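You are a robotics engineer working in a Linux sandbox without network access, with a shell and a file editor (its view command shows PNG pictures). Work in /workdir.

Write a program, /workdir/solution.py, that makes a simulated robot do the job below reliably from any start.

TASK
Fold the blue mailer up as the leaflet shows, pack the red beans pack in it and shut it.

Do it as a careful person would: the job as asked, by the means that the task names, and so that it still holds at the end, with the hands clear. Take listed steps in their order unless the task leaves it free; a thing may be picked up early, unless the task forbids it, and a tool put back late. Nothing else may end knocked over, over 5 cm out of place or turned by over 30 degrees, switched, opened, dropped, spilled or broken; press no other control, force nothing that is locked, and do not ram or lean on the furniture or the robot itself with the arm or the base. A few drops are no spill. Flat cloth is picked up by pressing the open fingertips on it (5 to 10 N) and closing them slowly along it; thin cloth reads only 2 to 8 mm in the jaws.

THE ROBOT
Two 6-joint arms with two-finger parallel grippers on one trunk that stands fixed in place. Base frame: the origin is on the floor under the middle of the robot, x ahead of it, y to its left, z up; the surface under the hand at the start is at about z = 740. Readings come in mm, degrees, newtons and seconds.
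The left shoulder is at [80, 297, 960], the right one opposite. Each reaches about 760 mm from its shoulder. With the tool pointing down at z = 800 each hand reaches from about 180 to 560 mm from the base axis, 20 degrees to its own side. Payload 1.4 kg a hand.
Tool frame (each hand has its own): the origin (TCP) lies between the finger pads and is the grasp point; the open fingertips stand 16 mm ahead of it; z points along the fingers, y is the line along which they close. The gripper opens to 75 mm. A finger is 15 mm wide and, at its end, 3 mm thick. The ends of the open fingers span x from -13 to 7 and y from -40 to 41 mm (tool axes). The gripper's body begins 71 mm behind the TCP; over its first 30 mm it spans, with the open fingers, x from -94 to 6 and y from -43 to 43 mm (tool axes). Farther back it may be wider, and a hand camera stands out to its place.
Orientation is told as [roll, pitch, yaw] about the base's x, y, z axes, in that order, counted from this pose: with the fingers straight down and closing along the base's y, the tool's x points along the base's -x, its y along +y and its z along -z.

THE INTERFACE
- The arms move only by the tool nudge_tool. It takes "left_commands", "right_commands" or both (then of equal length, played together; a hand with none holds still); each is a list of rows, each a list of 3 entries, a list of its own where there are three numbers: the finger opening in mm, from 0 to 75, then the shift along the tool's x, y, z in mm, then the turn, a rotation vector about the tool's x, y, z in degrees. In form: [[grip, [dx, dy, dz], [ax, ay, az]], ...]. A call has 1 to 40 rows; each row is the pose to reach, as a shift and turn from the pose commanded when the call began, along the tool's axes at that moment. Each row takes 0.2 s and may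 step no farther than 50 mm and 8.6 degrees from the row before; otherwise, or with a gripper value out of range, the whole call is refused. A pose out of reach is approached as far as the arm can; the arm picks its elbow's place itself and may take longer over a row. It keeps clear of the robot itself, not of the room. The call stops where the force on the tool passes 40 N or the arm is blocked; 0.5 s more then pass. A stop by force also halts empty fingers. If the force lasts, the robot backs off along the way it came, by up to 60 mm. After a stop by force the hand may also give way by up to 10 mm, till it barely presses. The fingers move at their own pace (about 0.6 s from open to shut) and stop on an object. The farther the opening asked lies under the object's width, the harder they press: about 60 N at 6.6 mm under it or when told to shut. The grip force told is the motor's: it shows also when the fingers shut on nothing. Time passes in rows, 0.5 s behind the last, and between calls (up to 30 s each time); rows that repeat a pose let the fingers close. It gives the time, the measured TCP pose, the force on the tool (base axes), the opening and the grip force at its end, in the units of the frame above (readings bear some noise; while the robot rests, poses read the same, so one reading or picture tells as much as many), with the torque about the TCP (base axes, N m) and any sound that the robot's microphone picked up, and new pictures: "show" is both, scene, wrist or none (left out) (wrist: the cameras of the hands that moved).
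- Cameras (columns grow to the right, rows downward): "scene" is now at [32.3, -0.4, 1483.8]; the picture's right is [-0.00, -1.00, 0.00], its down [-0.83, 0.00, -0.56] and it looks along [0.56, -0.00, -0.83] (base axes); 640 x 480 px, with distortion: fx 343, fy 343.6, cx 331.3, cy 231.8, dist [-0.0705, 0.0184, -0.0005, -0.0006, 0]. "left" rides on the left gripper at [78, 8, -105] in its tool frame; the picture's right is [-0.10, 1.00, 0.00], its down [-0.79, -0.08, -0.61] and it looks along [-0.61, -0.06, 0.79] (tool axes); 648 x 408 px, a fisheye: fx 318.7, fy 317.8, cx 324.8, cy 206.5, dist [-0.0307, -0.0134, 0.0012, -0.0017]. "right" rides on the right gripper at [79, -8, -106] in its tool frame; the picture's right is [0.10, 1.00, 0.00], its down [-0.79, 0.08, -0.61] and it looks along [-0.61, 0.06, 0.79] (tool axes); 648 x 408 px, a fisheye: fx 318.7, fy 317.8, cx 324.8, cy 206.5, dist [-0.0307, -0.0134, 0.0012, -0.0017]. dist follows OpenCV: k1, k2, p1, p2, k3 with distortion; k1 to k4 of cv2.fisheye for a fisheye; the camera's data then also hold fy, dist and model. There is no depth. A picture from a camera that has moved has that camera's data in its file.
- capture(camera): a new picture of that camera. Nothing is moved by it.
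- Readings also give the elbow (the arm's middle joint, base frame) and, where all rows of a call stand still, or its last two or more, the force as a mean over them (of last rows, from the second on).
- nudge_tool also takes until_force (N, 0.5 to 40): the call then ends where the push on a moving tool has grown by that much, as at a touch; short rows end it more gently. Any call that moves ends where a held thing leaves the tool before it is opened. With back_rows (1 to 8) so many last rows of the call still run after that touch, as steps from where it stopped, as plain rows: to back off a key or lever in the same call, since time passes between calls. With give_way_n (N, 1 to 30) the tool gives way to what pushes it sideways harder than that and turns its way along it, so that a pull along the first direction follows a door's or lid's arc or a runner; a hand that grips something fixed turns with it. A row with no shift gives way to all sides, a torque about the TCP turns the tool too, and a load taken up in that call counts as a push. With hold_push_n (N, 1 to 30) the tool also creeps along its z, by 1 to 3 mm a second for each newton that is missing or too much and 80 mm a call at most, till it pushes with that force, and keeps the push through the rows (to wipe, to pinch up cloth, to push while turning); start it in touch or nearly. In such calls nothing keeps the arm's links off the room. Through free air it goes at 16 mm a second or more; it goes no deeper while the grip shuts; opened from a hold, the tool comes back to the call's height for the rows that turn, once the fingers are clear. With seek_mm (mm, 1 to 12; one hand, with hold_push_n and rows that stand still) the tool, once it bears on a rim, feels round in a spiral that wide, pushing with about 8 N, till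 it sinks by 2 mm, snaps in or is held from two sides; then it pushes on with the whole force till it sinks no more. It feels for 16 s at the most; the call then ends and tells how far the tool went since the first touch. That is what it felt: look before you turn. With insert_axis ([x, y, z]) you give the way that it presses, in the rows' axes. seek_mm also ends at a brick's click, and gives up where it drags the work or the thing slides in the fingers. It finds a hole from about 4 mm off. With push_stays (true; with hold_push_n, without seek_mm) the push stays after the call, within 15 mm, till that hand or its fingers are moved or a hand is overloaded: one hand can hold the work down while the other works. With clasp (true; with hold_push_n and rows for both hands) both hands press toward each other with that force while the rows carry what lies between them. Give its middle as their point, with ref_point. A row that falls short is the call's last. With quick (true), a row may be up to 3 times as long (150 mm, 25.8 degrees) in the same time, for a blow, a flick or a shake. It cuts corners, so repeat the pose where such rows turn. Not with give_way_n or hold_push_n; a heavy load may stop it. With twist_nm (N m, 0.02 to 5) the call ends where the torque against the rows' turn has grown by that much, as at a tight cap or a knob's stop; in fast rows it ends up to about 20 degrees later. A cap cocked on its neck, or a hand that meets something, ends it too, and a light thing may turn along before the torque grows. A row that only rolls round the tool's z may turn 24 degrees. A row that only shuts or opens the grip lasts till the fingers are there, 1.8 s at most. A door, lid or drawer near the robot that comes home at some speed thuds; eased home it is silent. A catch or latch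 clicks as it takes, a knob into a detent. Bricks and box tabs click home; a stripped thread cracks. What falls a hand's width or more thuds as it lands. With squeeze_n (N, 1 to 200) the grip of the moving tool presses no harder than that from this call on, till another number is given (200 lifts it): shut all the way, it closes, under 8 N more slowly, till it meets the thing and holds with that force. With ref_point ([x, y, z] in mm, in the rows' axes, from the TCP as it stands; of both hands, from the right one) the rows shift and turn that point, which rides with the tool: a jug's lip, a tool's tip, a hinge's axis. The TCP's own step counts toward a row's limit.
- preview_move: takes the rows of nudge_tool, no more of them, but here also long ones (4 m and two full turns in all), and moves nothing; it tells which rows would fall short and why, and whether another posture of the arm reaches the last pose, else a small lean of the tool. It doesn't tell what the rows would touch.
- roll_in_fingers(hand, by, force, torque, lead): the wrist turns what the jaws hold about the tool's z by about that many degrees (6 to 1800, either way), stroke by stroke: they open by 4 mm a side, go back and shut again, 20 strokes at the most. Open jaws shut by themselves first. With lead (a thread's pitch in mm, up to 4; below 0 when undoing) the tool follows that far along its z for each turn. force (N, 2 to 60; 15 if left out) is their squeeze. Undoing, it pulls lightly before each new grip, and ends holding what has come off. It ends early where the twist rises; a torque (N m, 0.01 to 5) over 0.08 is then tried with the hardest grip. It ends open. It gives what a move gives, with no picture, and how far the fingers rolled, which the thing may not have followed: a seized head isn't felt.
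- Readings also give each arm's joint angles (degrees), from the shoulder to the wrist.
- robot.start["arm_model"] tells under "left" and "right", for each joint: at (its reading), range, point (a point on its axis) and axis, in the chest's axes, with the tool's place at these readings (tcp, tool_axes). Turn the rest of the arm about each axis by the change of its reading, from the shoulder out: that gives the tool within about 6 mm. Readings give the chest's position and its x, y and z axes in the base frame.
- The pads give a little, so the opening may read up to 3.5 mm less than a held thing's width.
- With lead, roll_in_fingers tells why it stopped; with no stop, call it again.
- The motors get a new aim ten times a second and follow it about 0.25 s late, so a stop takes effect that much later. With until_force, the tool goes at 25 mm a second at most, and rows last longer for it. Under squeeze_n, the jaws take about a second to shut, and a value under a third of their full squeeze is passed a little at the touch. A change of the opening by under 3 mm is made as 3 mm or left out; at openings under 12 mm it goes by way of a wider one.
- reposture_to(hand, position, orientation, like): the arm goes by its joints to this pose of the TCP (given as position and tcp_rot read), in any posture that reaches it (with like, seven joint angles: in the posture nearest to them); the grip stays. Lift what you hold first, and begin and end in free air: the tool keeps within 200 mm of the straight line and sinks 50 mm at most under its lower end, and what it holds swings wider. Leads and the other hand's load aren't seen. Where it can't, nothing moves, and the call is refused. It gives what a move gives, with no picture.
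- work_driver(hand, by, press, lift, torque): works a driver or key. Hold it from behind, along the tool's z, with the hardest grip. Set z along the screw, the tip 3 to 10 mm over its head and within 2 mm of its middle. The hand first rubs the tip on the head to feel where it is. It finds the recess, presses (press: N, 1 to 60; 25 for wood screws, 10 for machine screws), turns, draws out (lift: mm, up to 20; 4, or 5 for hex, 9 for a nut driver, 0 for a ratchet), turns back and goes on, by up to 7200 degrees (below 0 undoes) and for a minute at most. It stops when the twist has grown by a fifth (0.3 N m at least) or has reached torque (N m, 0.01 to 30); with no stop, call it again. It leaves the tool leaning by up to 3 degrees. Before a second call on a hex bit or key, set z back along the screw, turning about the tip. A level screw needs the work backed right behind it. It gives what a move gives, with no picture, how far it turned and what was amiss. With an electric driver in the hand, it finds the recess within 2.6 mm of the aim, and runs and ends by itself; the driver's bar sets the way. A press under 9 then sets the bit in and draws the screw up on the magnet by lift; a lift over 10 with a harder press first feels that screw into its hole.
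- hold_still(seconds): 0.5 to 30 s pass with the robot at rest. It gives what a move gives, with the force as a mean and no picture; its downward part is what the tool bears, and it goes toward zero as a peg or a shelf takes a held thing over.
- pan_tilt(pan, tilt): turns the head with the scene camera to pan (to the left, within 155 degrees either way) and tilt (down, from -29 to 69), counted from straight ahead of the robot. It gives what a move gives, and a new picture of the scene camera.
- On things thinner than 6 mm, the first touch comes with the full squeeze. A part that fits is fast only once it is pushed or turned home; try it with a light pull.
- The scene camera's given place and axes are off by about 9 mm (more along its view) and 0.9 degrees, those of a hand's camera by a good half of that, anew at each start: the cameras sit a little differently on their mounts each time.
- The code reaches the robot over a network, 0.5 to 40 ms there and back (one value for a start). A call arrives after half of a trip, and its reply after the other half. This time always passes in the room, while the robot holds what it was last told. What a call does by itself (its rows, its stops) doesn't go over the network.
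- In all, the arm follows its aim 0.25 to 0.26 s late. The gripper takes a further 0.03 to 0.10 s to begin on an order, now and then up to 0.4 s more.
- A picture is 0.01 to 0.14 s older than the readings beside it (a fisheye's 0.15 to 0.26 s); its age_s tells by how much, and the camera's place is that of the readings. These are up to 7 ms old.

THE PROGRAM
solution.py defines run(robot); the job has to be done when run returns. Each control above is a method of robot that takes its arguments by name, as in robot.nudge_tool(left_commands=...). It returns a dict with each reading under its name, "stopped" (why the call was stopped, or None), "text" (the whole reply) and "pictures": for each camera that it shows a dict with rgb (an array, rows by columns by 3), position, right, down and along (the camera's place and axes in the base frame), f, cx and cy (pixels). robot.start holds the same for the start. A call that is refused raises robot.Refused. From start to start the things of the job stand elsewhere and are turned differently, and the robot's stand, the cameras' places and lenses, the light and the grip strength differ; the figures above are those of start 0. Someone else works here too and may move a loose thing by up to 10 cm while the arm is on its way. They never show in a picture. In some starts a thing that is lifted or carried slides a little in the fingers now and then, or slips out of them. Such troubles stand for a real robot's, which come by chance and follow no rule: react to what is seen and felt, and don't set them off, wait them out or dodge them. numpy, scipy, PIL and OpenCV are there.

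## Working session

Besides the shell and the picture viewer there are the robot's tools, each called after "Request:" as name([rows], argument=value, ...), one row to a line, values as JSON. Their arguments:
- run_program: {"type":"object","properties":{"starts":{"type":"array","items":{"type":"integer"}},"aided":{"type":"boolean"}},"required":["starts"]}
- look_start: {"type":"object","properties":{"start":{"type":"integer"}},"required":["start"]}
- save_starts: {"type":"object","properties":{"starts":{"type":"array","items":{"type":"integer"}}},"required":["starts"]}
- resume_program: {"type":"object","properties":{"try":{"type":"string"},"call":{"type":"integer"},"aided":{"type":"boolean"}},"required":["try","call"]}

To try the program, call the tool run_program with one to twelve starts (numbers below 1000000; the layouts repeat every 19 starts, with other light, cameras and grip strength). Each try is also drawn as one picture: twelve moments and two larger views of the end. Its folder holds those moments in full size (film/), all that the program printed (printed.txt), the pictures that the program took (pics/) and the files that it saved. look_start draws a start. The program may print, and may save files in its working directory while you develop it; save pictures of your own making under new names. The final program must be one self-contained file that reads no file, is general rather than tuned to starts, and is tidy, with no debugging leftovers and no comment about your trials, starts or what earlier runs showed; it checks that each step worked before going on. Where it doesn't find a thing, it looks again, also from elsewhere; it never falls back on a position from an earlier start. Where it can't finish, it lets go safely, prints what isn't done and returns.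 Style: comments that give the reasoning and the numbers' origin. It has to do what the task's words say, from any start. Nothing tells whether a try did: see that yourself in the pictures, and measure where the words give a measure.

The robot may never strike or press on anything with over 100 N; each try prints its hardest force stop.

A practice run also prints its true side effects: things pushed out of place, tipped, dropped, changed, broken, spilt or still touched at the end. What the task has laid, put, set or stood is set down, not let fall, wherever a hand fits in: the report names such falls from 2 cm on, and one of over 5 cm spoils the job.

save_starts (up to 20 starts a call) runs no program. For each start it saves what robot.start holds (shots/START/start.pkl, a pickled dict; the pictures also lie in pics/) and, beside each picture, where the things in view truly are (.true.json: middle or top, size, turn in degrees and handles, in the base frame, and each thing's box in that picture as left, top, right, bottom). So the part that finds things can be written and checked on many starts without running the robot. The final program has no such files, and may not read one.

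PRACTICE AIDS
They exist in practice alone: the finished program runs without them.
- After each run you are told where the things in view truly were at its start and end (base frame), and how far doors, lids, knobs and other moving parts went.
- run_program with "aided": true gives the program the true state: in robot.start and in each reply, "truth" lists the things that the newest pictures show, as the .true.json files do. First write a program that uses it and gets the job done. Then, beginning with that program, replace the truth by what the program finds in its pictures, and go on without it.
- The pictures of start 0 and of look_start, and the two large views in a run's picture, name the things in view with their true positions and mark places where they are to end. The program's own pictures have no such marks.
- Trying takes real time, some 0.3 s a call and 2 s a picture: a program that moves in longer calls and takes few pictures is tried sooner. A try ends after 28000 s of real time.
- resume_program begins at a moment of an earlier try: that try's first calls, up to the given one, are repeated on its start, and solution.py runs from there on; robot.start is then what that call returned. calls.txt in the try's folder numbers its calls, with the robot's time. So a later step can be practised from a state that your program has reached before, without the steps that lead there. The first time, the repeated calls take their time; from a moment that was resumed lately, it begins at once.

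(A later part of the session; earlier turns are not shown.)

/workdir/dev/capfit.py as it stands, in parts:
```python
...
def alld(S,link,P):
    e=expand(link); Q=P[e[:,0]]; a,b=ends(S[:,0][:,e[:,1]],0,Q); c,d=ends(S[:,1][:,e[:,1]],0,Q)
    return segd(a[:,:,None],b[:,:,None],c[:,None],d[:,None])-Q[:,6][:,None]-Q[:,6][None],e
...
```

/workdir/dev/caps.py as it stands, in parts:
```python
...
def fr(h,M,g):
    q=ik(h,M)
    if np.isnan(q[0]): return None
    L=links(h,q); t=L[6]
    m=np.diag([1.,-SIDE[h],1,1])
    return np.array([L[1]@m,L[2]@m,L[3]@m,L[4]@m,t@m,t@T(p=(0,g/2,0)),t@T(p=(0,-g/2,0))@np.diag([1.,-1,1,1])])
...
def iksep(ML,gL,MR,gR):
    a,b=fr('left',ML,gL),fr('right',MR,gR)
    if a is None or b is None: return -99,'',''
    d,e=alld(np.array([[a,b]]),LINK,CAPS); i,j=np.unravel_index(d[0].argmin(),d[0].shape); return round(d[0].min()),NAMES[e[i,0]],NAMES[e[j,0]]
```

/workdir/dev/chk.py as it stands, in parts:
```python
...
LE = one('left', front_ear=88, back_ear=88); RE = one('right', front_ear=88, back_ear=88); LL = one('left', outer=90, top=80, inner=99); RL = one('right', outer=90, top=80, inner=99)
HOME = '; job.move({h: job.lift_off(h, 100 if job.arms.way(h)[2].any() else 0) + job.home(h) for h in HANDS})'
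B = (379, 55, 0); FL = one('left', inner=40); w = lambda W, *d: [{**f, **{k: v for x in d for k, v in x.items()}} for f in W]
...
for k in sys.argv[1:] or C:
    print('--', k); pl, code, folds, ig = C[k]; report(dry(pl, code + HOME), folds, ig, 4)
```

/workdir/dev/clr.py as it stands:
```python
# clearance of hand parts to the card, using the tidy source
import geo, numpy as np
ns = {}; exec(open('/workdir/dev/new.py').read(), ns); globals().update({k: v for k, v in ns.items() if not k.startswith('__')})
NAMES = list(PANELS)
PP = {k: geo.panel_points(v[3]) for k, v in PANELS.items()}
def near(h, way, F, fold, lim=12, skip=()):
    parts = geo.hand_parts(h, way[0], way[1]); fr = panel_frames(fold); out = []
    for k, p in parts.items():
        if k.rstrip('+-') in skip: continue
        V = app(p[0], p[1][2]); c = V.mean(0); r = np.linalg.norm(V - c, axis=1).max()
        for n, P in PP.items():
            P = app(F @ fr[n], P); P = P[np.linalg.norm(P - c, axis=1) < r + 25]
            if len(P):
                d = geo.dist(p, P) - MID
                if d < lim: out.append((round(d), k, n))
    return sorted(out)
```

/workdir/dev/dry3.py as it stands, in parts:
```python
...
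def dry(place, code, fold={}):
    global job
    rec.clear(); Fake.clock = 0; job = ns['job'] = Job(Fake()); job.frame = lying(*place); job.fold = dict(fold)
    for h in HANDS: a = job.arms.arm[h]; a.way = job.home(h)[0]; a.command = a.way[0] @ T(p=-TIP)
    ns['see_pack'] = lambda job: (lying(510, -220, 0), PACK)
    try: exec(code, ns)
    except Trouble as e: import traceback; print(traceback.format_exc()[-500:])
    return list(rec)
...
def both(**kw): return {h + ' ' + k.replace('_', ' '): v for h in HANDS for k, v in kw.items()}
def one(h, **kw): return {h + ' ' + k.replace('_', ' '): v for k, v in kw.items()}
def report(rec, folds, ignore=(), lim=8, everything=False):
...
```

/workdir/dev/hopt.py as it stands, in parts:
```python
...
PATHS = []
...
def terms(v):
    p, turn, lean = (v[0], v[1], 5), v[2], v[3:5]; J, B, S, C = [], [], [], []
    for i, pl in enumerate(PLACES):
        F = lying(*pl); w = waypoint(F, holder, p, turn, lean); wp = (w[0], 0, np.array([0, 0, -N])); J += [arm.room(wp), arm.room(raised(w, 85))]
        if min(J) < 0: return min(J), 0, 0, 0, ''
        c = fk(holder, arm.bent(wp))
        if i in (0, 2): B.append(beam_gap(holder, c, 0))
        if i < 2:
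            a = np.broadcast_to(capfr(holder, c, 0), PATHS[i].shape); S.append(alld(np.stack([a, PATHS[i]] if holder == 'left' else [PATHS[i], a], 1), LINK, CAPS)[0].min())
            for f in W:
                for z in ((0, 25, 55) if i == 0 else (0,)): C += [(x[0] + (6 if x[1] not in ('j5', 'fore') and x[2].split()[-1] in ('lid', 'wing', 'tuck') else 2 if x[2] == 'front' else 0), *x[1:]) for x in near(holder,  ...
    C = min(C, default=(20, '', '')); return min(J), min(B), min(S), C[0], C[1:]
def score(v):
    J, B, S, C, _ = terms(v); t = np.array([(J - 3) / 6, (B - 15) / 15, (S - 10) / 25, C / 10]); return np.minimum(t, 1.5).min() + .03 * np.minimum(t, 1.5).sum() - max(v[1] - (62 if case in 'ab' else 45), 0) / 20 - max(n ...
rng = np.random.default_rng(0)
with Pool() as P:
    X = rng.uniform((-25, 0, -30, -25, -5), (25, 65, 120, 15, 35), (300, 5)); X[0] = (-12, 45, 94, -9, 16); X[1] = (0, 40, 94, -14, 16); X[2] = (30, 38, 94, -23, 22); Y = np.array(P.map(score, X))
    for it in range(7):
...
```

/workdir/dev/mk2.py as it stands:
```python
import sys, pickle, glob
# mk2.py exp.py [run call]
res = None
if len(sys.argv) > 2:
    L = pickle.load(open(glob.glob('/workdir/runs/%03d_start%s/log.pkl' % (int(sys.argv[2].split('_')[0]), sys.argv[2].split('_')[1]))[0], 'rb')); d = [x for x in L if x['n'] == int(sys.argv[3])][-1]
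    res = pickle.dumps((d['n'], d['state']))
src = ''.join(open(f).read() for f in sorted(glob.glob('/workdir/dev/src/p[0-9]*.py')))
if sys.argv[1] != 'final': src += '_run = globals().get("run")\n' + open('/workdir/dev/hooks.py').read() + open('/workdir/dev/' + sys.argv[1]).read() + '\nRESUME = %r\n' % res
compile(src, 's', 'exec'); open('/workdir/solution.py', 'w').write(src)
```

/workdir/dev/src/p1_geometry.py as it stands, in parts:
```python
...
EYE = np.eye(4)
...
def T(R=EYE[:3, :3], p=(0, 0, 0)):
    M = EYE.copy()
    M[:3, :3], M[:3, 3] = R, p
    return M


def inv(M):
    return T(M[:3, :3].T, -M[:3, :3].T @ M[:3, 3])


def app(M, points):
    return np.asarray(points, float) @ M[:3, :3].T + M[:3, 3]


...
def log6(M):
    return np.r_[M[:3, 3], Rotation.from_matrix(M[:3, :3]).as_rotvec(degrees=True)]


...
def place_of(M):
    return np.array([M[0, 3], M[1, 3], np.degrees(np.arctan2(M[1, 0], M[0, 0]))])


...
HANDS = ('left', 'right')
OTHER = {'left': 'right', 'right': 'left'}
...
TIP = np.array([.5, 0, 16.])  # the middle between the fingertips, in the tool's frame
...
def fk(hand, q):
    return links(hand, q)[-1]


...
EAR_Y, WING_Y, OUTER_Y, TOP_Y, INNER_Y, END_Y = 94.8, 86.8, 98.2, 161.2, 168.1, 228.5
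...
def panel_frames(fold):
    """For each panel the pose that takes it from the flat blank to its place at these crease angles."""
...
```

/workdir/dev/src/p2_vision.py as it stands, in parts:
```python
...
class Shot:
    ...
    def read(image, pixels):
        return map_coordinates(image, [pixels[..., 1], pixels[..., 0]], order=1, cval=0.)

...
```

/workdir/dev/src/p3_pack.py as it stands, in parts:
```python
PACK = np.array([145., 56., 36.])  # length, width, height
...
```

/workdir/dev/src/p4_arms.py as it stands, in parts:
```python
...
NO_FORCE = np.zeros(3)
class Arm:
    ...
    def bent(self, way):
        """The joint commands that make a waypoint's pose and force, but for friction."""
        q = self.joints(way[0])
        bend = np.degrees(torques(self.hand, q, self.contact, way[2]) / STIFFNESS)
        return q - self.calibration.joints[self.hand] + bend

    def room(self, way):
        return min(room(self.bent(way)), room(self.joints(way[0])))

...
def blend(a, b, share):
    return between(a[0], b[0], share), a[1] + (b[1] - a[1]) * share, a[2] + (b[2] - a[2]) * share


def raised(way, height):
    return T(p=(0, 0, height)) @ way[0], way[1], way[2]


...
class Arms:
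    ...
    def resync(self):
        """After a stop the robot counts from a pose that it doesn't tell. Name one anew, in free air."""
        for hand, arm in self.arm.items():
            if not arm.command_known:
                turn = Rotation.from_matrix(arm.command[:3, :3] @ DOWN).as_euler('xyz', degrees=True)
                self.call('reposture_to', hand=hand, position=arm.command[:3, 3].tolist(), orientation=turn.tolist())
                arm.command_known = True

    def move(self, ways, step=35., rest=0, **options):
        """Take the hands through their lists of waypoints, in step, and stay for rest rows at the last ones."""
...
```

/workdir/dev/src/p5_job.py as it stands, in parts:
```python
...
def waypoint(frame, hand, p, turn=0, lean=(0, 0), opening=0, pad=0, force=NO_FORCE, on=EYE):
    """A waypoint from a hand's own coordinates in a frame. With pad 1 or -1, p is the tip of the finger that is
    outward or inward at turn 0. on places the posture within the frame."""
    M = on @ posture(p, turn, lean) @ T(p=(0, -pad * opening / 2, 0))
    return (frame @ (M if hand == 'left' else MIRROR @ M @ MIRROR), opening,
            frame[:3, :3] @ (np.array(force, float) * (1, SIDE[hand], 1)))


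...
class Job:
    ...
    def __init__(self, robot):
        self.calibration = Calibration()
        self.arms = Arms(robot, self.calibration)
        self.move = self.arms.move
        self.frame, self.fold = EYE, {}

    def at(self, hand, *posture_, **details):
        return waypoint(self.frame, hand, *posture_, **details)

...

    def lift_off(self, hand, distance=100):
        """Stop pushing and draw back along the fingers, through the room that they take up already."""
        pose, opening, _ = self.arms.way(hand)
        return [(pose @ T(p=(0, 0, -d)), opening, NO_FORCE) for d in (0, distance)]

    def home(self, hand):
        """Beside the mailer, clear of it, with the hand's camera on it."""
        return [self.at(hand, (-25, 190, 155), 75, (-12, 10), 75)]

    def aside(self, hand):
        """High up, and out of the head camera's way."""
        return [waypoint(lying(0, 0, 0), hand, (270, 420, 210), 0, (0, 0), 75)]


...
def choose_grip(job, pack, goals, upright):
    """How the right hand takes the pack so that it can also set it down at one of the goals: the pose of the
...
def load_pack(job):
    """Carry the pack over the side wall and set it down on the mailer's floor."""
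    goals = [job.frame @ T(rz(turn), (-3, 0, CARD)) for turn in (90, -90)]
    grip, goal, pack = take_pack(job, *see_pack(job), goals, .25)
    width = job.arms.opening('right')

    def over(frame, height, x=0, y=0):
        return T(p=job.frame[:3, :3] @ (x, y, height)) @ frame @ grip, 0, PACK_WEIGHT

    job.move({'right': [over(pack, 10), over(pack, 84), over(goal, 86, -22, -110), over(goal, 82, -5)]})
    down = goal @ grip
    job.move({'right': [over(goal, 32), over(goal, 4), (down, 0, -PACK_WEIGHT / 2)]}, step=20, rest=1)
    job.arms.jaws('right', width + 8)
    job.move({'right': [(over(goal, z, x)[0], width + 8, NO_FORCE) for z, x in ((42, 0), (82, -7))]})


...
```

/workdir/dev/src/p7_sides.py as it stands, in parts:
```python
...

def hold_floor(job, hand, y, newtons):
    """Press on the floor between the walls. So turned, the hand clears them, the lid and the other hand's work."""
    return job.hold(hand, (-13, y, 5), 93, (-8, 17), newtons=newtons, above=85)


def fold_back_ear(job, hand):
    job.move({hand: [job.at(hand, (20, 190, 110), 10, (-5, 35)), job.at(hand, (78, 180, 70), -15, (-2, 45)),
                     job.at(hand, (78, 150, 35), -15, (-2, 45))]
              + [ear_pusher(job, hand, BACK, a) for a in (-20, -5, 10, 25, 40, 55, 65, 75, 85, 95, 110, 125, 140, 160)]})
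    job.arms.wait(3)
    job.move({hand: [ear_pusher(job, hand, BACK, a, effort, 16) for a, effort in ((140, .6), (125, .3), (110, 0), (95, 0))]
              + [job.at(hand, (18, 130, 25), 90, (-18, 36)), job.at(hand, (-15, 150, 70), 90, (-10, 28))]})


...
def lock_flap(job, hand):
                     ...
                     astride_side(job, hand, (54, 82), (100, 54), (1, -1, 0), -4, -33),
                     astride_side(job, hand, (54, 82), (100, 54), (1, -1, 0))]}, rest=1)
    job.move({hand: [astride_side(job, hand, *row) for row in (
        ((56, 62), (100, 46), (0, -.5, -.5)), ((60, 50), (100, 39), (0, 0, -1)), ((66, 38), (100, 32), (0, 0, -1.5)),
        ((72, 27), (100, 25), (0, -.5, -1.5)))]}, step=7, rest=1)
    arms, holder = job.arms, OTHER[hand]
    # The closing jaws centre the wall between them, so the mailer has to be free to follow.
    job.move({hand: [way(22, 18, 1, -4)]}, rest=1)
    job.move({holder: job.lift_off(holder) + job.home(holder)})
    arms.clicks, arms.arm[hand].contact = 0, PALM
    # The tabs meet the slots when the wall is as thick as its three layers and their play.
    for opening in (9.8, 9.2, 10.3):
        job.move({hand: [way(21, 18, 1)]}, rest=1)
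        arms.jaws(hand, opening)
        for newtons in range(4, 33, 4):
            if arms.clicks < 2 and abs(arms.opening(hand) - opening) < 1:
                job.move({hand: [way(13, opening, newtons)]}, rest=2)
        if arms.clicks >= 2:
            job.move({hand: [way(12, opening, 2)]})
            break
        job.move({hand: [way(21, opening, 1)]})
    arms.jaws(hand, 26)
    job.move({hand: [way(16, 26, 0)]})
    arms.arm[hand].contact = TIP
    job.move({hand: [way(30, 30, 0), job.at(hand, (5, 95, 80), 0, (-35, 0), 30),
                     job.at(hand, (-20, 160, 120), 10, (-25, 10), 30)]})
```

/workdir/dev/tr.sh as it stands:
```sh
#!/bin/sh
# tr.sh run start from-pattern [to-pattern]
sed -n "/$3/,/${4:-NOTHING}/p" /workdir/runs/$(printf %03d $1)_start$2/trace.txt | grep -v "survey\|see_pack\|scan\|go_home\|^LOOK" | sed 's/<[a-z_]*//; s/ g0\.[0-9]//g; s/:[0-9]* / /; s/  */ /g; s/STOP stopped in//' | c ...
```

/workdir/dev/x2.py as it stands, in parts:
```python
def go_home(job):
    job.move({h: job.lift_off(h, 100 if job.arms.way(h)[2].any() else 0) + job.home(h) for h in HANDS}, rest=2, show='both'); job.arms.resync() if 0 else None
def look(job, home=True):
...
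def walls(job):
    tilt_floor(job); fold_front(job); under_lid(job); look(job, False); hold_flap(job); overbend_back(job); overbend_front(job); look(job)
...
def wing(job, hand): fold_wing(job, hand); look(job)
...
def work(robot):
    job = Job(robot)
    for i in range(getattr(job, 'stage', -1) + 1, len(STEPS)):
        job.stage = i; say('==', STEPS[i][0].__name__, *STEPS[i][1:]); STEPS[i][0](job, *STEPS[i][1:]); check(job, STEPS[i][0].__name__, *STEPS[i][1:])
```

```bash
cd /workdir/dev && python3 - <<'E'
p='/workdir/dev/src/p7_sides.py'; s=open(p).read()
a=s.index('def hold_floor'); b=s.index('def fold_back_ear')
s=s[:a]+'''def hold_floor(job, hand, y, newtons):
    """Press on the floor between the walls. So turned, the hand clears them, the lid and the other hand's work."""
    way = job.at(hand, (-13, y, 5), 93, (-8, 17))
    job.press_down(hand, [job.at(hand, (-13, y + 50, 100), 88, (-12, 24)), job.at(hand, (-13, y + 14, 65), 93, (-10, 22)),
                          raised(way, 6), way], newtons)


'''+s[b:]
s=s.replace("job.move({holder: job.lift_off(holder) + job.home(holder)})","job.withdraw(holder)")
open(p,'w').write(s)
p='/workdir/dev/src/p5_job.py'; s=open(p).read()
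s=s.replace('''        self.frame, self.fold = EYE, {}
''','''        self.frame, self.fold = EYE, {}
        self.way_back = {hand: [] for hand in HANDS}  # how a hand that holds the mailer down came there
''')
s=s.replace('''    def lift_off(self, hand, distance=100):''','''    def press_down(self, hand, ways, newtons):
        """Take a hand along waypoints and press at the last one."""
        self.move({hand: ways[:-1] + [(*ways[-1][:2], np.array([0, 0, -f])) for f in (2, newtons)]})
        self.way_back[hand] = ways[::-1]

    def withdraw(self, *hands, **options):
        self.move({hand: self.way_back[hand] + self.home(hand) for hand in hands}, **options)
        self.way_back.update({hand: [] for hand in hands})

    def lift_off(self, hand, distance=100):''')
open(p,'w').write(s)
p='/workdir/dev/chk.py'; s=open(p).read()
import re
s=re.sub(r'job.move\(\{"\w+": (hold_floor\([^)]*\))\}\)', r'\1', s)
s=s.replace("HOME = '; job.move({h: job.lift_off(h, 100 if job.arms.way(h)[2].any() else 0) + job.home(h) for h in HANDS})'","HOME = '; job.withdraw(*HANDS)'")
s=s.replace("report(dry(pl, code + HOME), folds, ig, 4)","report(dry(pl, code + HOME), folds, ig + [('tip fing base plate', 'wing,lid,tuck')], 4)")
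open(p,'w').write(s)
E
python3 chk.py earsL earsR rollL lockL rollR lockR
```

```text
-- earsL
fold_back_ear:42 l n46  plate/left inner -1@21
fold_back_ear:46 l n7  plate/left front ear 2@2
fold_front_ear:51 l n19  base/front 1@18 fing/front 2@18
-- earsR
fold_back_ear:46 r n7  plate/right front ear 2@2
fold_front_ear:51 r n19  base/front 1@18 fing/front 2@18
-- rollL
right_front_wall:74 l n16  tip/front -4@15
right_front_wall:75 l n14  tip/front -2@0 fing/front 4@1
-- lockL
lock_flap:139 l n6  tip/left front ear 0@2 tip/left back ear 1@5
lock_flap:142 l n9  tip/left back ear 1@0 fing/left back ear 3@8 fing/left front ear 3@8 tip/left front ear 3@8
lock_flap:147 l n1  base/left front ear 2@0 fing/left back ear 2@0 fing/left front ear 2@0 tip/left back ear 2@0 tip/left front ear 2@0
withdraw:52 r n26 other-2@7
lock_flap:153 l n1  base/left front ear 2@0 fing/left back ear 2@0 fing/left front ear 2@0 tip/left back ear 2@0 tip/left front ear 3@0
lock_flap:158 l n1  base/left front ear 2@0 fing/left back ear 2@0 fing/left front ear 2@0 tip/left back ear 2@0 tip/left front ear 2@0 plate/left front ear 3@0
lock_flap:161 l n1  plate/left front ear 3@0
-- rollR
-- lockR
lock_flap:139 r n6  tip/right front ear 0@2 tip/right back ear 1@5
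lock_flap:142 r n9  tip/right back ear 1@0 fing/right back ear 3@8 fing/right front ear 3@8 tip/right front ear 3@8
lock_flap:147 r n1  base/right front ear 2@0 fing/right back ear 2@0 fing/right front ear 2@0 tip/right back ear 2@0 tip/right front ear 2@0
withdraw:52 l n26 other7@5
lock_flap:153 r n1  base/right front ear 2@0 fing/right back ear 2@0 fing/right front ear 2@0 tip/right back ear 2@0 tip/right front ear 3@0
lock_flap:158 r n1  base/right front ear 2@0 fing/right back ear 2@0 fing/right front ear 2@0 tip/right back ear 2@0 tip/right front ear 2@0 plate/right front ear 3@0
lock_flap:161 r n1  plate/right front ear 3@0
```

```bash
cd /workdir/dev && cat > eopt.py <<'E'
exec(open('/workdir/dev/dry3.py').read())
LE = one('left', front_ear=88, back_ear=88); RE = one('right', front_ear=88, back_ear=88); LL = one('left', outer=90, top=80, inner=99)
fold = dict(front=89, back=89, lid=5, **LE, **RE, **LL)
dry((379,55,0),'pass'); F = job.frame
def terms(v):
    S, C = [], []
    for h in HANDS:
        w = OTHER[h]; cw = fk(w, job.arms.arm[w].bent(job.at(w, (20, EAR_Y - 4, 22), 0, (-41, 0), 18)))
        hw = fk(w, job.arms.arm[w].bent(job.home(w)[0]))
        P = [job.at(h, (-13, 45, 11), 93, (-8, 17)), job.at(h, v[0:3], v[3], v[4:6]), job.at(h, v[6:9], v[9], v[10:12]), job.home(h)[0]]
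        for a, b in zip(P, P[1:]):
            for k in (.25, .5, .75, 1):
                x = blend(a, b, k); c = x[0] @ T(p=-TIP)
                if job.arms.arm[h].room(x) < 6: return (-50, '', ''), (0, '', '')
                for o, g in ((cw, 18), (hw, 75)): S.append(iksep(c, x[1], o, g) if h == 'left' else iksep(o, g, c, x[1]))
                if h == 'left': C += [(d + (6 if k not in ('j5', 'fore') and n.split()[-1] in ('lid', 'wing', 'tuck') else 2 if n == 'front' else 0), k, n) for d, k, n in near(h, x, F, fold, 14) if n != 'floor']
    return min(S), min(C, default=(14,))
def score(v):
    S, C = terms(v); return min((S[0] - 10) / 25, C[0] / 8, 1.3) + .02 * (min(S[0], 40) / 25 + min(C[0], 12) / 8)
x = np.array([-13, 59, 65, 93, -10, 22, -13, 95, 100, 88, -12, 24.]); print(terms(x)); y = score(x); rng = np.random.default_rng(1)
for i in range(260):
    z = np.round(x + rng.normal(size=12) * np.tile([5, 6, 6, 5, 3, 4], 2) * (rng.random(12) < .5)); s = score(z)
    if s >= y: x, y = z, s
print(x, y, terms(x))
E
OMP_NUM_THREADS=1 python3 eopt.py
```

```text
((10, 'l4', 'l4'), (6, 'j5', 'tuck'))
[ 20.  77. 161.  82. -37.  66.   2.  73. 123.  66. -12.  53.] 1.362 ((45, 'plW', 'l4'), (14, 'base+', 'tuck'))
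```

```bash
cd /workdir/dev && python3 - <<'E'
s=open('eopt.py').read()
s=s[:s.index('x = np.array')].replace('(.25, .5, .75, 1)','np.arange(1, 8) / 7')
s+='''
for x in ([-8,50,55,93,-14,32,-8,110,130,85,-15,35],[-5,50,60,93,-16,36,-10,110,125,85,-15,32],[-8,48,45,93,-13,30,-5,85,115,88,-18,42],[-5,48,60,93,-16,38,-15,130,130,80,-15,30],[-5,48,65,93,-16,38,-10,110,120,85,-15,38]):
    print(x, terms(np.array(x,float)))
'''
exec(s)
E
```

```text
[-8, 50, 55, 93, -14, 32, -8, 110, 130, 85, -15, 35] ((11, 'l4', 'l4'), (6, 'j5', 'tuck'))
[-5, 50, 60, 93, -16, 36, -10, 110, 125, 85, -15, 32] ((12, 'l4', 'l4'), (7, 'j5', 'tuck'))
[-8, 48, 45, 93, -13, 30, -5, 85, 115, 88, -18, 42] ((10, 'l4', 'l4'), (7, 'j5', 'tuck'))
[-5, 48, 60, 93, -16, 38, -15, 130, 130, 80, -15, 30] ((13, 'l4', 'l4'), (7, 'j5', 'tuck'))
[-5, 48, 65, 93, -16, 38, -10, 110, 120, 85, -15, 38] ((13, 'l4', 'l4'), (7, 'j5', 'tuck'))
```

```bash
cd /workdir/dev && python3 - <<'E'
s=open('hopt.py').read()
s=s.replace("            for f in W:","            a = np.broadcast_to(capfr(holder, w[0] @ T(p=-TIP), 0), PATHS[i].shape); S.append(8 + alld(np.stack([a, PATHS[i]] if holder == 'left' else [PATHS[i], a], 1), LINK, CAPS)[0].min())\n            for f in W:").replace("(62 if case in 'ab' else 45)","(62 if case in 'ab' else 55)").replace("X[0] = (-12, 45, 94, -9, 16)","X[0] = (-13, 45 if case in 'cd' else 60, 93, -8, 17)").replace("X[1] = (0, 40, 94, -14, 16)","X[1] = (-13, 48 if case in 'cd' else 60, 93, -8, 21)")
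open('hopt.py','w').write(s)
E
export OMP_NUM_THREADS=1; for c in a b c d; do python3 hopt.py $c | sed -n '1,2p;5,6p'; done
```

```text
a [-16.  57.  90.  -7.  20.] 0.84 [55, 111, 30, 7, ('base+', 'front')]
a [-16.  62.  95.  -6.  19.] 0.84 [53, 111, 30, 7, ('base+', 'front')]
a [-13.  60.  93.  -8.  17.] 0.78 [53, 113, 26, 7, ('plate', 'front')]
a [-13.  60.  93.  -8.  21.] 0.63 [57, 110, 34, 5, ('plate', 'front')]
b [-11.  62.  88. -11.  18.] 0.73 [41, 104, 30, 6, ('j5', 'tuck')]
b [-14.  58.  91.  -9.  19.] 0.73 [42, 105, 29, 6, ('j5', 'tuck')]
b [-13.  60.  93.  -8.  17.] 0.62 [44, 110, 26, 5, ('j5', 'tuck')]
b [-13.  60.  93.  -8.  21.] 0.43 [41, 107, 35, 3, ('base-', 'left front ear')]
c [-16.  52.  89.  -7.  21.] 0.84 [56, 95, 31, 7, ('base+', 'front')]
c [-17.  51.  91.  -6.  21.] 0.84 [55, 96, 30, 7, ('base+', 'front')]
c [-13.  45.  93.  -8.  17.] 0.10 [52, 99, 10, 7, ('plate', 'front')]
c [-13.  48.  93.  -8.  21.] 0.62 [57, 94, 26, 5, ('plate', 'front')]
d [-13.  54.  91. -10.  19.] 0.73 [41, 86, 28, 6, ('base-', 'front')]
d [-12.  54.  87. -11.  18.] 0.73 [41, 86, 27, 6, ('base-', 'front')]
d [-13.  45.  93.  -8.  17.] 0.27 [45, 95, 14, 4, ('j5', 'tuck')]
d [-13.  48.  93.  -8.  21.] 0.52 [42, 90, 25, 4, ('j5', 'tuck')]
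```

```bash
cd /workdir/dev && python3 - <<'E'
import re
p='/workdir/dev/src/p7_sides.py'; s=open(p).read()
a=s.index('def hold_floor'); b=s.index('def fold_back_ear')
s=s[:a]+'''def hold_floor(job, hand, newtons):
    """Press on the floor between the walls. So turned, the hand clears them, the lid and the other hand's work."""
    way = job.at(hand, (-14, 55, 5), 90, (-9, 20))
    job.press_down(hand, [job.at(hand, (-10, 115, 120), 85, (-15, 32)), job.at(hand, (-8, 58, 60), 90, (-15, 32)),
                          raised(way, 6), way], newtons)


'''+s[b:]
open(p,'w').write(s)
for p in ('chk.py','x2.py'):
    s=open(p).read(); s=re.sub(r'hold_floor\((job, ?[^,]+), ?(?:45|60), ?',r'hold_floor(\1, ',s)
    s=re.sub(r'job.move\(\{OTHER\[hand\]: (hold_floor\([^)]*\))\}\)', r'\1', s)
    s=s.replace("    job.move({h: job.lift_off(h, 100 if job.arms.way(h)[2].any() else 0) + job.home(h) for h in HANDS}, rest=2, show='both'); job.arms.resync() if 0 else None","    for h in HANDS: job.way_back[h] = job.way_back[h] or job.lift_off(h, 100 if job.arms.way(h)[2].any() else 0)\n    job.withdraw(*HANDS, rest=2, show='both')")
    open(p,'w').write(s)
E
python3 chk.py earsL earsR rollL lockL rollR lockR | grep -v "^lock_flap\|^fold_\|^right_"; python3 mk2.py x2.py 72_2 144; grep -n "^144\|^142" /workdir/runs/072_start2/calls.txt; grep -n "stage" x2.py
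```

```text
-- earsL
press_down:48 r n15  plate/front 4@9
withdraw:52 r n15  plate/front 4@0
-- earsR
press_down:48 l n15  plate/front 4@9
withdraw:52 l n15  plate/front 4@0
-- rollL
press_down:48 r n15  plate/front 4@9
withdraw:52 r n18  plate/front 4@0
-- lockL
withdraw:52 r n27 other18@7
-- rollR
-- lockR
142:142 400.9 s nudge_tool
144:144 402.5 s reposture_to
36:    for i in range(getattr(job, 'stage', -1) + 1, len(STEPS)):
37:        job.stage = i; say('==', STEPS[i][0].__name__, *STEPS[i][1:]); STEPS[i][0](job, *STEPS[i][1:]); check(job, STEPS[i][0].__name__, *STEPS[i][1:])
```

Request:
resume_program(try="072_start2", call=144, aided=true)

```text
start 2: the program ran to its end; ended at 503 s after 47 calls; force stops 0; side effects: none; picture: runs/073_start2/film.png
truly, at the start (base frame, mm): blue mailer middle [304.0, 165.0, 741.0], turned -78.0 degrees; red beans pack middle [460.0, -93.0, 758.0], turned -95.0 degrees; blue mailer inside top [308.0, 166.0, 743.0], turned -78.0 degrees; blue mailer left back ear middle [360.0, 299.0, 741.0], turned to 0.0 degrees (shut 90.0, open 0.0); blue mailer left outer wall middle [276.0, 292.0, 741.0], turned to -0.0 degrees (shut 90.0, open 0.0); blue mailer left wall top middle [268.0, 326.0, 741.0], turned to 0.0 degrees (shut 90.0, open 0.0); blue mailer left lid wing middle [446.0, 309.0, 741.0], turned to 0.0 degrees (shut 90.0, open 0.0); blue mailer left inner wall middle [261.0, 359.0, 741.0], turned to 0.0 degrees (shut 90.0, open 0.0); toothpick cup middle [352.0, -421.0, 774.0], turned -90.0 degrees; carrying knob middle [332.0, -341.0, 755.0], turned -90.0 degrees; blue mailer back wall middle [388.0, 183.0, 741.0], turned to -0.0 degrees (shut 90.0, open 0.0); cayenne shaker middle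 [422.0, -351.0, 774.0], turned -90.0 degrees; blue mailer lid middle [469.0, 201.0, 741.0], turned to -0.0 degrees (shut 90.0, open 0.0); blue mailer left front ear middle [196.0, 263.0, 741.0], turned to -0.0 degrees (shut 90.0, open 0.0); salt shaker middle [482.0, -421.0, 774.0], turned -90.0 degrees; blue mailer front wall middle [221.0, 146.0, 741.0], turned to 0.0 degrees (shut 90.0, open 0.0)
truly, at the end (base frame, mm): blue mailer middle [252.0, 152.0, 741.0], turned -114.0 degrees; red beans pack middle [366.0, 56.0, 758.0], turned -89.0 degrees; blue mailer inside top [255.0, 150.0, 743.0], turned -114.0 degrees; blue mailer left lid wing middle [340.0, 233.0, 857.0], turned to 0.1 degrees (shut 90.0, open 0.0); blue mailer left wall top middle [291.0, 238.0, 805.0], turned to 80.1 degrees (shut 90.0, open 0.0); blue mailer tuck flap middle [288.0, 135.0, 937.0], turned to -1.2 degrees (shut 90.0, open 0.0); blue mailer lid middle [295.0, 132.0, 857.0], turned to 5.2 degrees (shut 90.0, open 0.0); blue mailer left outer wall middle [292.0, 241.0, 773.0], turned to 89.6 degrees (shut 90.0, open 0.0); blue mailer left inner wall middle [289.0, 235.0, 775.0], turned to 99.2 degrees (shut 90.0, open 0.0); blue mailer back wall middle [300.0, 130.0, 773.0], turned to 90.9 degrees (shut 90.0, open 0.0); blue mailer right lid wing middle [249.0, 32.0, 857.0], turned to 1.2 degrees (shut 90.0, open 0.0); blue mailer front wall middle [202.0, 174.0, 773.0], turned to 89.4 degrees (shut 90.0, open 0.0); blue mailer right wall top middle [213.0, 65.0, 805.0], turned to 78.9 degrees (shut 90.0, open 0.0); carrying knob middle [332.0, -341.0, 755.0], turned -90.0 degrees; blue mailer right inner wall middle [214.0, 68.0, 775.0], turned to 100.3 degrees (shut 90.0,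 open 0.0); blue mailer right outer wall middle [211.0, 62.0, 773.0], turned to 89.7 degrees (shut 90.0, open 0.0)
truly, parts that move: blue mailer left back ear turns from 90 (shut) to 0 (open) degrees: 0 at the start, -27 to 154.2 on the way, 89.5 at the end; blue mailer left outer wall turns from 90 (shut) to 0 (open) degrees: -0 at the start, -0.1 to 90.4 on the way, 89.6 at the end; blue mailer left wall top turns from 90 (shut) to 0 (open) degrees: 0 at the start, 0 to 81.4 on the way, 80.1 at the end; blue mailer left lid wing turns from 90 (shut) to 0 (open) degrees: 0 at the start, 0 to 0.1 on the way, 0.1 at the end; blue mailer left inner wall turns from 90 (shut) to 0 (open) degrees: 0 at the start, 0 to 154.2 on the way, 99.2 at the end; blue mailer back wall turns from 90 (shut) to 0 (open) degrees: -0 at the start, -0 to 147.4 on the way, 90.9 at the end; blue mailer lid turns from 90 (shut) to 0 (open) degrees: -0 at the start, -0 to 15.6 on the way, 5.2 at the end; blue mailer left front ear turns from 90 (shut) to 0 (open) degrees: -0 at the start, -14.7 to 156.7 on the way, 89.5 at the end
TROUBLE check pack 
real 860
```

```bash
cd /workdir/dev && W=200 ./tr.sh 73 2 "== roll right"
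```

```text
== roll right
145 406 press_down l(-22 60 4) e(-8 5 -1) F(-1 0 22) | M(368 66 741)0 t0 P(511 -221 758)-180 t0 back=88 front=88 lbe=90 lfe=90 li=99 lo=90 lt=80 lid=3 rbe=91 rfe=85 ri=10 
146 409 roll_flap r(-20 241 19) e(-0 -0 -2) F(0 -1 2) | 
147 412 roll_flap r(-21 163 43) e(-1 3 0) F(-3 3 1) | ri=88 rt=11 
148 417 roll_flap r(-22 129 6) e(-2 6 -3) F(-1 3 8) | ri=154 rt=26 
149 420 roll_flap r(-11 208 110) e(-1 -2 0) F(-0 -1 -3) | ri=87 rt=11 
151 426 resync repo | 
== side right
152 430 press_down l(-24 66 -1) e(-10 11 -6) F(-4 2 30) | 
153 434 stand_flap r(-33 157 25) e(-2 -0 -3) F(-1 1 2) g49.7 | 
154 438 stand_flap r(-33 125 55) e(-2 -2 0) F(3 4 -0) g64.9 | ro=32 rw=-2 
155 440 stand_flap r(-25 154 27) e(-9 8 -5) F(0 -1 1) g54.7 | M(369 66 741)0 t0 ro=9  row 4 (right hand): the held thing left the tool; the commanded pose is now the
156 442 stand_flap l(-24 66 -0) e(-10 11 -5) F(-1 1 31) r(-16 145 32) e(-0 -1 -0) F(3 -1 -0) g70.6 | 
157 444 stand_flap r(-15 70 71) e(1 2 1) F(-3 4 1) g70.7 | rfe=89 ro=85 
158 446 lock_flap r(18 81 66) e(-2 4 -2) F(-0 1 1) g52.8 | 
159 449 lock_flap r(20 84 26) e(-0 -2 0) F(-1 2 1) g28.4 | rbe=90 ri=137 ro=90 rt=17 
160 450 lock_flap r(20 88 24) e(-0 -3 2) F(-3 2 4) g18.5 | ri=130 rt=36 
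161 452 withdraw l(-16 59 5) e(9 -131 -150) F(-0 1 3) | ri=129 rt=38  row 6 (right hand): the held thing left the tool; the commanded pose is now the
162 455 withdraw l(-26 189 155) e(-1 -1 -0) F(-2 -0 -1) g74.6 r(20 89 24) e(0 -2 2) F(-3 3 3) g17.8 | 
163 456 lock_flap r(22 91 25) e(2 -4 4) F(2 -2 1) g17.6 | M(369 66 741)1 t0 rt=40 
164 458 jaws r(22 92 24) e(2 -3 3) F(1 -1 0) g10.1 | M(369 68 742)1 t0 ri=123 rt=54  row 3 (right hand): the held thing left the tool; the commanded pose is now the
165 459 jaws l(-25 190 155) e(-0 0 -0) F(0 0 0) g74.6 r(22 92 24) e(2 -2 3) F(-0 -0 0) g9.9 | M(369 67 742)1 t0  row 1 (right hand): the held thing left the tool; the commanded pose is now the
166 460 jaws l(-25 191 155) e(0 1 -0) F(-0 0 -0) g74.6 r(22 93 24) e(2 -2 3) F(-0 -1 0) g9.8 | M(369 67 741)1 t0 rt=55 
167 461 lock_flap r(24 94 20) e(4 -1 7) F(-3 0 9) g9.3 | ri=121 rt=58 
168 462 lock_flap r(24 94 13) e(4 -1 0) F(-3 0 8) g9.1 | 
169 464 lock_flap r(24 95 12) e(4 -0 -1) F(-3 -0 12) g9.1 | ri=119 rt=61 
170 465 lock_flap r(23 95 12) e(3 0 -1) F(-3 1 15) g9.1 | 
171 466 lock_flap r(23 95 11) e(3 0 -2) F(-3 -0 20) g9.1 | M(369 67 742)1 t0 ri=117 rt=62 
172 468 lock_flap r(23 96 10) e(3 1 -3) F(-3 -2 22) g9.2 | M(370 67 742)1 t0 ri=109 rt=71 
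173 469 lock_flap r(22 97 8) e(2 3 -5) F(-4 -1 24) g9.3 | M(370 67 743)1 t1 ri=100 rt=80 heard: click, click
174 471 lock_flap r(24 94 12) e(4 -1 -0) F(-1 0 5) g9.3 | M(370 67 742)1 t1 
175 472 jaws r(24 93 12) e(4 -2 0) F(0 -1 3) g26.2 | M(369 64 750)1 t5 
176 473 lock_flap r(21 98 13) e(1 3 -3) F(1 -2 -3) g26.3 | M(369 59 741)1 t0 
177 475 lock_flap r(-20 160 122) e(-0 0 2) F(3 -4 -1) g30.2 | 
179 479 resync repo | 
180 480 resync repo | 
== pack
183 486 take_pack r(137 285 87) e(1 1 1) F(-6 2 -1) g74.5 | 
184 487 take_pack r(137 280 16) e(3 -2 0) F(0 0 1) g74.5 | 
185 490 jaws r(135 281 12) e(0 -1 -4) F(4 -0 2) g55.4 | P(511 -220 758)-180 t0 
186 495 load_pack r(-7 1 101) e(1 1 0) F(-6 9 -4) g55.4 | M(261 147 741)-27 t0 P(363 56 843)-89 t1 back=91 front=89 lid=6 rw=1 
187 497 load_pack r(-3 1 15) e(0 1 -4) F(3 -5 2) g55.3 | M(255 150 741)-25 t0 P(366 56 758)-89 t0 
188 498 jaws r(-4 4 11) e(-1 4 -8) F(0 -3 0) g63.2 | M(252 152 741)-24 t0 
189 500 load_pack r(-10 1 98) e(0 1 -3) F(1 -1 -2) g63.2 | 
TROUBLE check pack 
191 503 capt | 
```

View /workdir/runs/073_start2/film.png

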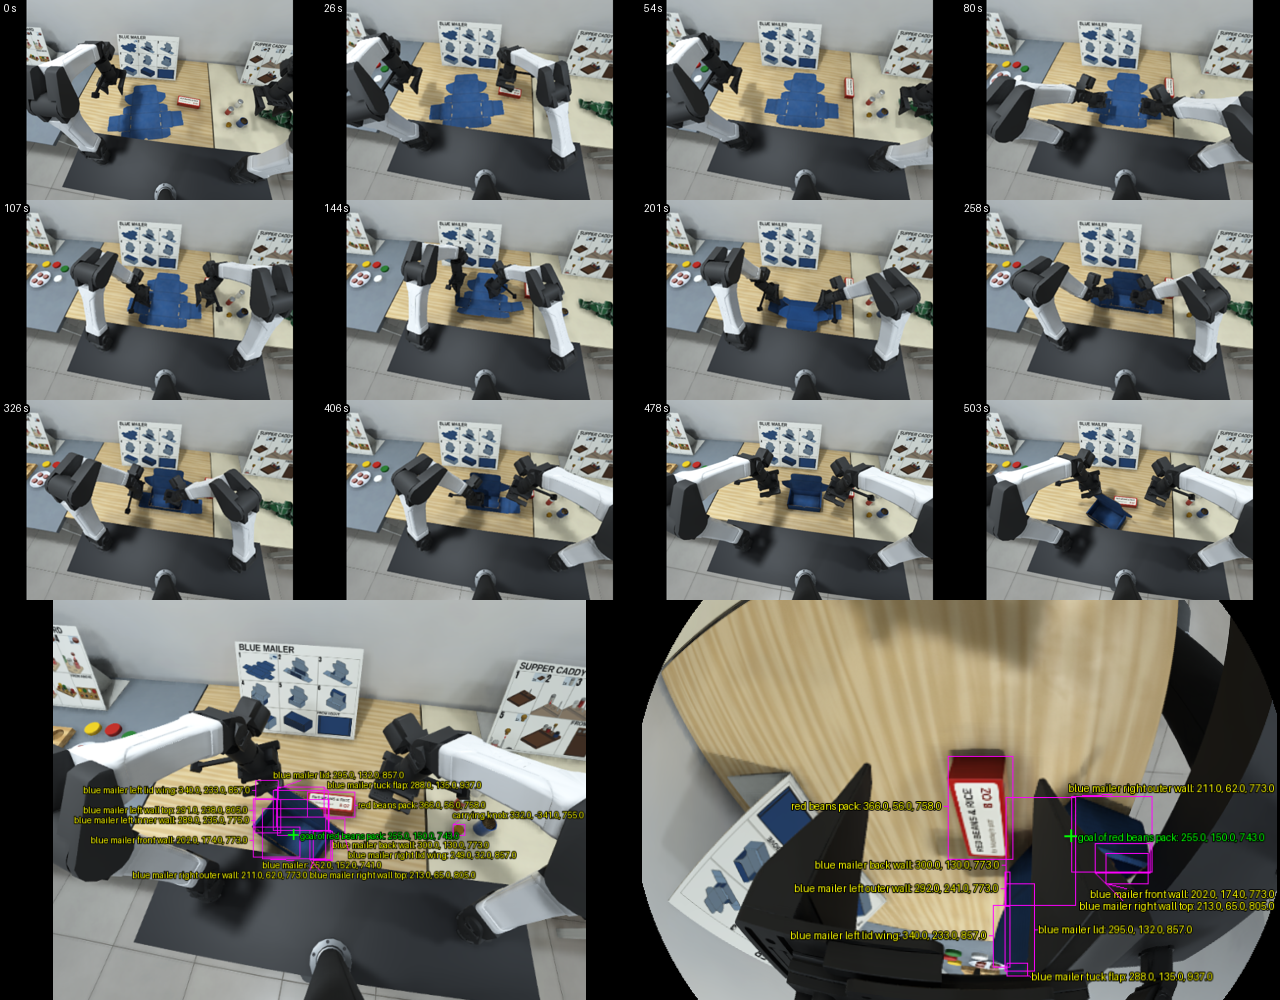

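```bash
cd /workdir/dev
python3 - <<'E'
p='/workdir/dev/src/p7_sides.py'; s=open(p).read()
s=s.replace("job.move({hand: [way(12, opening, 2)]})","job.move({hand: [way(12, opening, 1), way(17, opening, -1)]})  # else the opening fingers drag the ridge")
s=s.replace("    job.move({hand: [way(16, 26, 0)]})\n    arms.arm[hand].contact = TIP","    arms.arm[hand].contact = TIP")
open(p,'w').write(s)
p='/workdir/dev/src/p5_job.py'; s=open(p).read()
s=s.replace("job.move({'right': [over(pack, 10), over(pack, 84), over(goal, 86, -22, -110), over(goal, 82, -5)]})","""# Just off the table till it is beside the mailer, and well in front of the lid's wing.
    job.move({'right': [over(pack, 10), over(goal, 8, -20, -260), over(goal, 8, -20, -200)]}, step=30)
    job.move({'right': [over(goal, 84, -20, -195), over(goal, 84, -15, -110), over(goal, 82, -5)]})""")
open(p,'w').write(s)
E
cat > chkp.py <<'E'
exec(open('/workdir/dev/dry3.py').read())
fold = dict(front=89, back=91, lid=6, **both(front_ear=90, back_ear=90, outer=90, top=80, inner=99))
ns['take_pack'] = lambda job, pack, size, goals, upright: (lambda g: (setattr(job.arms.arm['right'], 'way', (pack @ g[0], 0, NO_FORCE)), ns.update(G=g[0]), print(log6(g[0]), place_of(g[1])), (*g, pack))[-1])(choose_grip(job, pack, goals, upright))
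for pl in ((379, 55, 0), (368, 66, 3), (388, 45, -3)):
    rec = dry(pl, 'job.move({h: job.aside(h) for h in HANDS}); load_pack(job)'); rec = [(*r[:2], (r[2][0], r[2][1] or 56, r[2][2]), *r[3:]) for r in rec if r[0].startswith('load')]
    report(rec, [fold], [], 14, True); fr = panel_frames(fold); P = np.vstack([app(job.frame @ fr[n], p) for n, p in PP.items() if n != 'floor'])
    print([int((abs(app(inv(r[2][0] @ inv(ns['G'])), P) - (0, 0, 18)) - PACK / 2).max(1).min() - 1.4) for r in rec])
E
python3 chkp.py
```

```text
[  0.   0.  16.   0. 172.   0.] [376.  55.  90.]
load_pack:258 r n16 J41@0 other367@15 beam153@13 table49@0 base/right wing 13@14
load_pack:259 r n10 J23@9 other201@9 beam156@2 table75@0 base/tuck -8@9 base/lid -6@9 plate/tuck -4@9 fing/lid 1@9 fing/tuck 3@8 base/right wing 4@6
load_pack:261 r n6 J26@0 other204@0 beam171@0 table42@5 j5/tuck -24@3 base/lid -8@0 base/tuck -8@0 plate/tuck -4@0 plate/lid -3@2 base/left wing -1@0
load_pack:262 r n1 J37@0 other216@0 beam171@0 table42@0 j5/tuck -22@0 plate/lid 1@0 plate/left wing 2@0 motor/tuck 5@0 j5/lid 8@0 motor/lid 12@0
load_pack:263 r n4 J23@3 other201@3 beam173@3 table63@0 j5/tuck -22@0 plate/tuck -4@1 plate/lid -3@1 plate/left wing 1@0 motor/tuck 5@0 cam/tuck 10@1
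[105, 111, 113, 110, 102, 90, 74, 57, 46, 53, 57, 58, 57, 53, 43, 27, 26, 24, 22, 19, 19, 19, 19, 18, 18, 17, 17, 16, 16, 16, 16, 16, 16, 16, 16, 17, 17]
[  0.   0.  16.   0. 172.   0.] [365.   65.8  93. ]
load_pack:258 r n18 J41@0 other361@17 beam151@17 table49@0 base/right wing 13@16
load_pack:259 r n10 J23@9 other187@9 beam150@5 table75@0 base/tuck -8@9 base/lid -6@9 plate/tuck -4@9 fing/lid 1@9 fing/tuck 3@8 base/right wing 4@6
load_pack:261 r n6 J26@0 other189@0 beam155@0 table42@5 j5/tuck -24@3 base/lid -8@0 base/tuck -8@0 plate/tuck -4@0 plate/lid -3@2 base/left wing -1@0
load_pack:262 r n1 J37@0 other202@0 beam165@0 table42@0 j5/tuck -23@0 plate/lid 1@0 plate/left wing 2@0 motor/tuck 5@0 j5/lid 8@0 motor/lid 12@0
load_pack:263 r n4 J23@3 other188@2 beam158@3 table63@0 j5/tuck -22@0 plate/tuck -4@1 plate/lid -3@1 plate/left wing 1@0 motor/tuck 5@0 cam/tuck 10@1
[118, 125, 126, 123, 116, 105, 90, 72, 54, 52, 58, 60, 60, 58, 53, 43, 43, 27, 26, 24, 22, 19, 19, 19, 19, 18, 18, 17, 17, 16, 16, 16, 16, 16, 16, 16, 16, 17, 17]
[  0.   0.  16.   0. 172.   0.] [385.   45.2  87. ]
load_pack:258 r n16 J41@0 other372@15 beam149@13 table49@0 base/right wing 13@14
load_pack:259 r n10 J23@9 other214@9 beam154@2 table75@0 base/tuck -8@9 base/lid -6@9 plate/tuck -4@9 fing/lid 1@9 fing/tuck 3@8 base/right wing 4@6
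load_pack:261 r n6 J26@0 other217@0 beam171@5 table42@5 j5/tuck -23@3 base/lid -8@0 base/tuck -8@0 plate/tuck -4@0 plate/lid -3@2 base/left wing -1@0
load_pack:262 r n1 J37@0 other229@0 beam171@0 table42@0 j5/tuck -22@0 plate/lid 1@0 plate/left wing 2@0 motor/tuck 5@0 j5/lid 8@0 motor/lid 12@0
load_pack:263 r n4 J24@3 other214@3 beam176@3 table63@0 j5/tuck -22@0 plate/tuck -4@1 plate/lid -3@1 plate/left wing 1@0 motor/tuck 5@0 cam/tuck 10@1
[93, 99, 102, 99, 93, 82, 67, 53, 43, 50, 55, 57, 56, 53, 43, 27, 26, 24, 22, 19, 19, 19, 19, 18, 18, 17, 17, 16, 16, 16, 16, 16, 16, 16, 16, 17, 17]
```

```bash
cd /workdir/dev && cat > t1.py <<'E'
exec(open('/workdir/dev/dry3.py').read())
fold = dict(front=89, back=91, lid=6, **both(front_ear=90, back_ear=90, outer=90, top=80, inner=99))
dry((379,55,0),'pass'); F=job.frame
for turn,ly in ((90,8),(90,20),(-90,8),(-90,20)):
  for lean in (8,12,16):
    for x in (0,8,14):
        out=[]
        for z in (0,30,60,82):
            w=waypoint(F,'right',(x-z*.2,0,19+z),turn,(-lean,ly),63); out+=near('right',w,F,fold,20); J=job.arms.arm['right'].room(w)
        o={}
        for d,k,n in sorted(out): o.setdefault((k.rstrip('+-'),n),d)
        if J>0: print(turn,ly,lean,x,int(J),[(k[0][:2],k[1][:5],d) for k,d in o.items() if k[1]!='floor'][:4])
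E
python3 t1.py
```

```text
90 8 8 0 34 [('j5', 'tuck', -4), ('ba', 'front', -2), ('fi', 'front', -1), ('ba', 'left ', 1)]
90 8 8 8 33 [('j5', 'tuck', -10), ('ba', 'lid', -7), ('ba', 'tuck', -3), ('ba', 'left ', -1)]
90 8 8 14 33 [('j5', 'tuck', -15), ('ba', 'lid', -12), ('ba', 'tuck', -8), ('fi', 'lid', -4)]
90 8 12 0 39 [('ba', 'front', -4), ('fi', 'front', -4), ('ti', 'front', 4), ('ba', 'left ', 6)]
90 8 12 8 38 [('ba', 'front', -2), ('ba', 'lid', -2), ('ba', 'left ', -1), ('j5', 'tuck', 0)]
90 8 12 14 38 [('ba', 'lid', -8), ('j5', 'tuck', -4), ('ba', 'tuck', -3), ('fi', 'lid', -1)]
90 8 16 0 43 [('ba', 'front', -6), ('fi', 'front', -5), ('ti', 'front', 2), ('ba', 'left ', 11)]
90 8 16 8 43 [('ba', 'front', -5), ('fi', 'front', -1), ('ba', 'left ', 3), ('ba', 'lid', 3)]
90 8 16 14 42 [('ba', 'front', -3), ('ba', 'lid', -3), ('ba', 'left ', 0), ('ba', 'tuck', 2)]
90 20 8 0 51 [('j5', 'tuck', -6), ('ba', 'front', -4), ('fi', 'front', -1), ('ba', 'lid', 0)]
90 20 8 8 50 [('j5', 'tuck', -12), ('ba', 'lid', -8), ('ba', 'tuck', -3), ('fi', 'lid', 0)]
90 20 8 14 49 [('j5', 'tuck', -17), ('ba', 'lid', -13), ('ba', 'tuck', -9), ('fi', 'lid', -4)]
90 20 12 0 56 [('ba', 'front', -7), ('fi', 'front', -3), ('ti', 'front', 3), ('j5', 'tuck', 4)]
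90 20 12 8 55 [('ba', 'front', -4), ('ba', 'lid', -2), ('j5', 'tuck', -2), ('ba', 'tuck', 1)]
90 20 12 14 54 [('ba', 'lid', -8), ('j5', 'tuck', -7), ('ba', 'tuck', -3), ('fi', 'lid', -1)]
90 20 16 0 60 [('ba', 'front', -10), ('fi', 'front', -6), ('ti', 'front', 3), ('pl', 'front', 9)]
90 20 16 8 60 [('ba', 'front', -8), ('fi', 'front', -1), ('ba', 'lid', 3), ('fi', 'lid', 7)]
90 20 16 14 59 [('ba', 'front', -5), ('ba', 'lid', -3), ('ba', 'tuck', 2), ('fi', 'lid', 2)]
```

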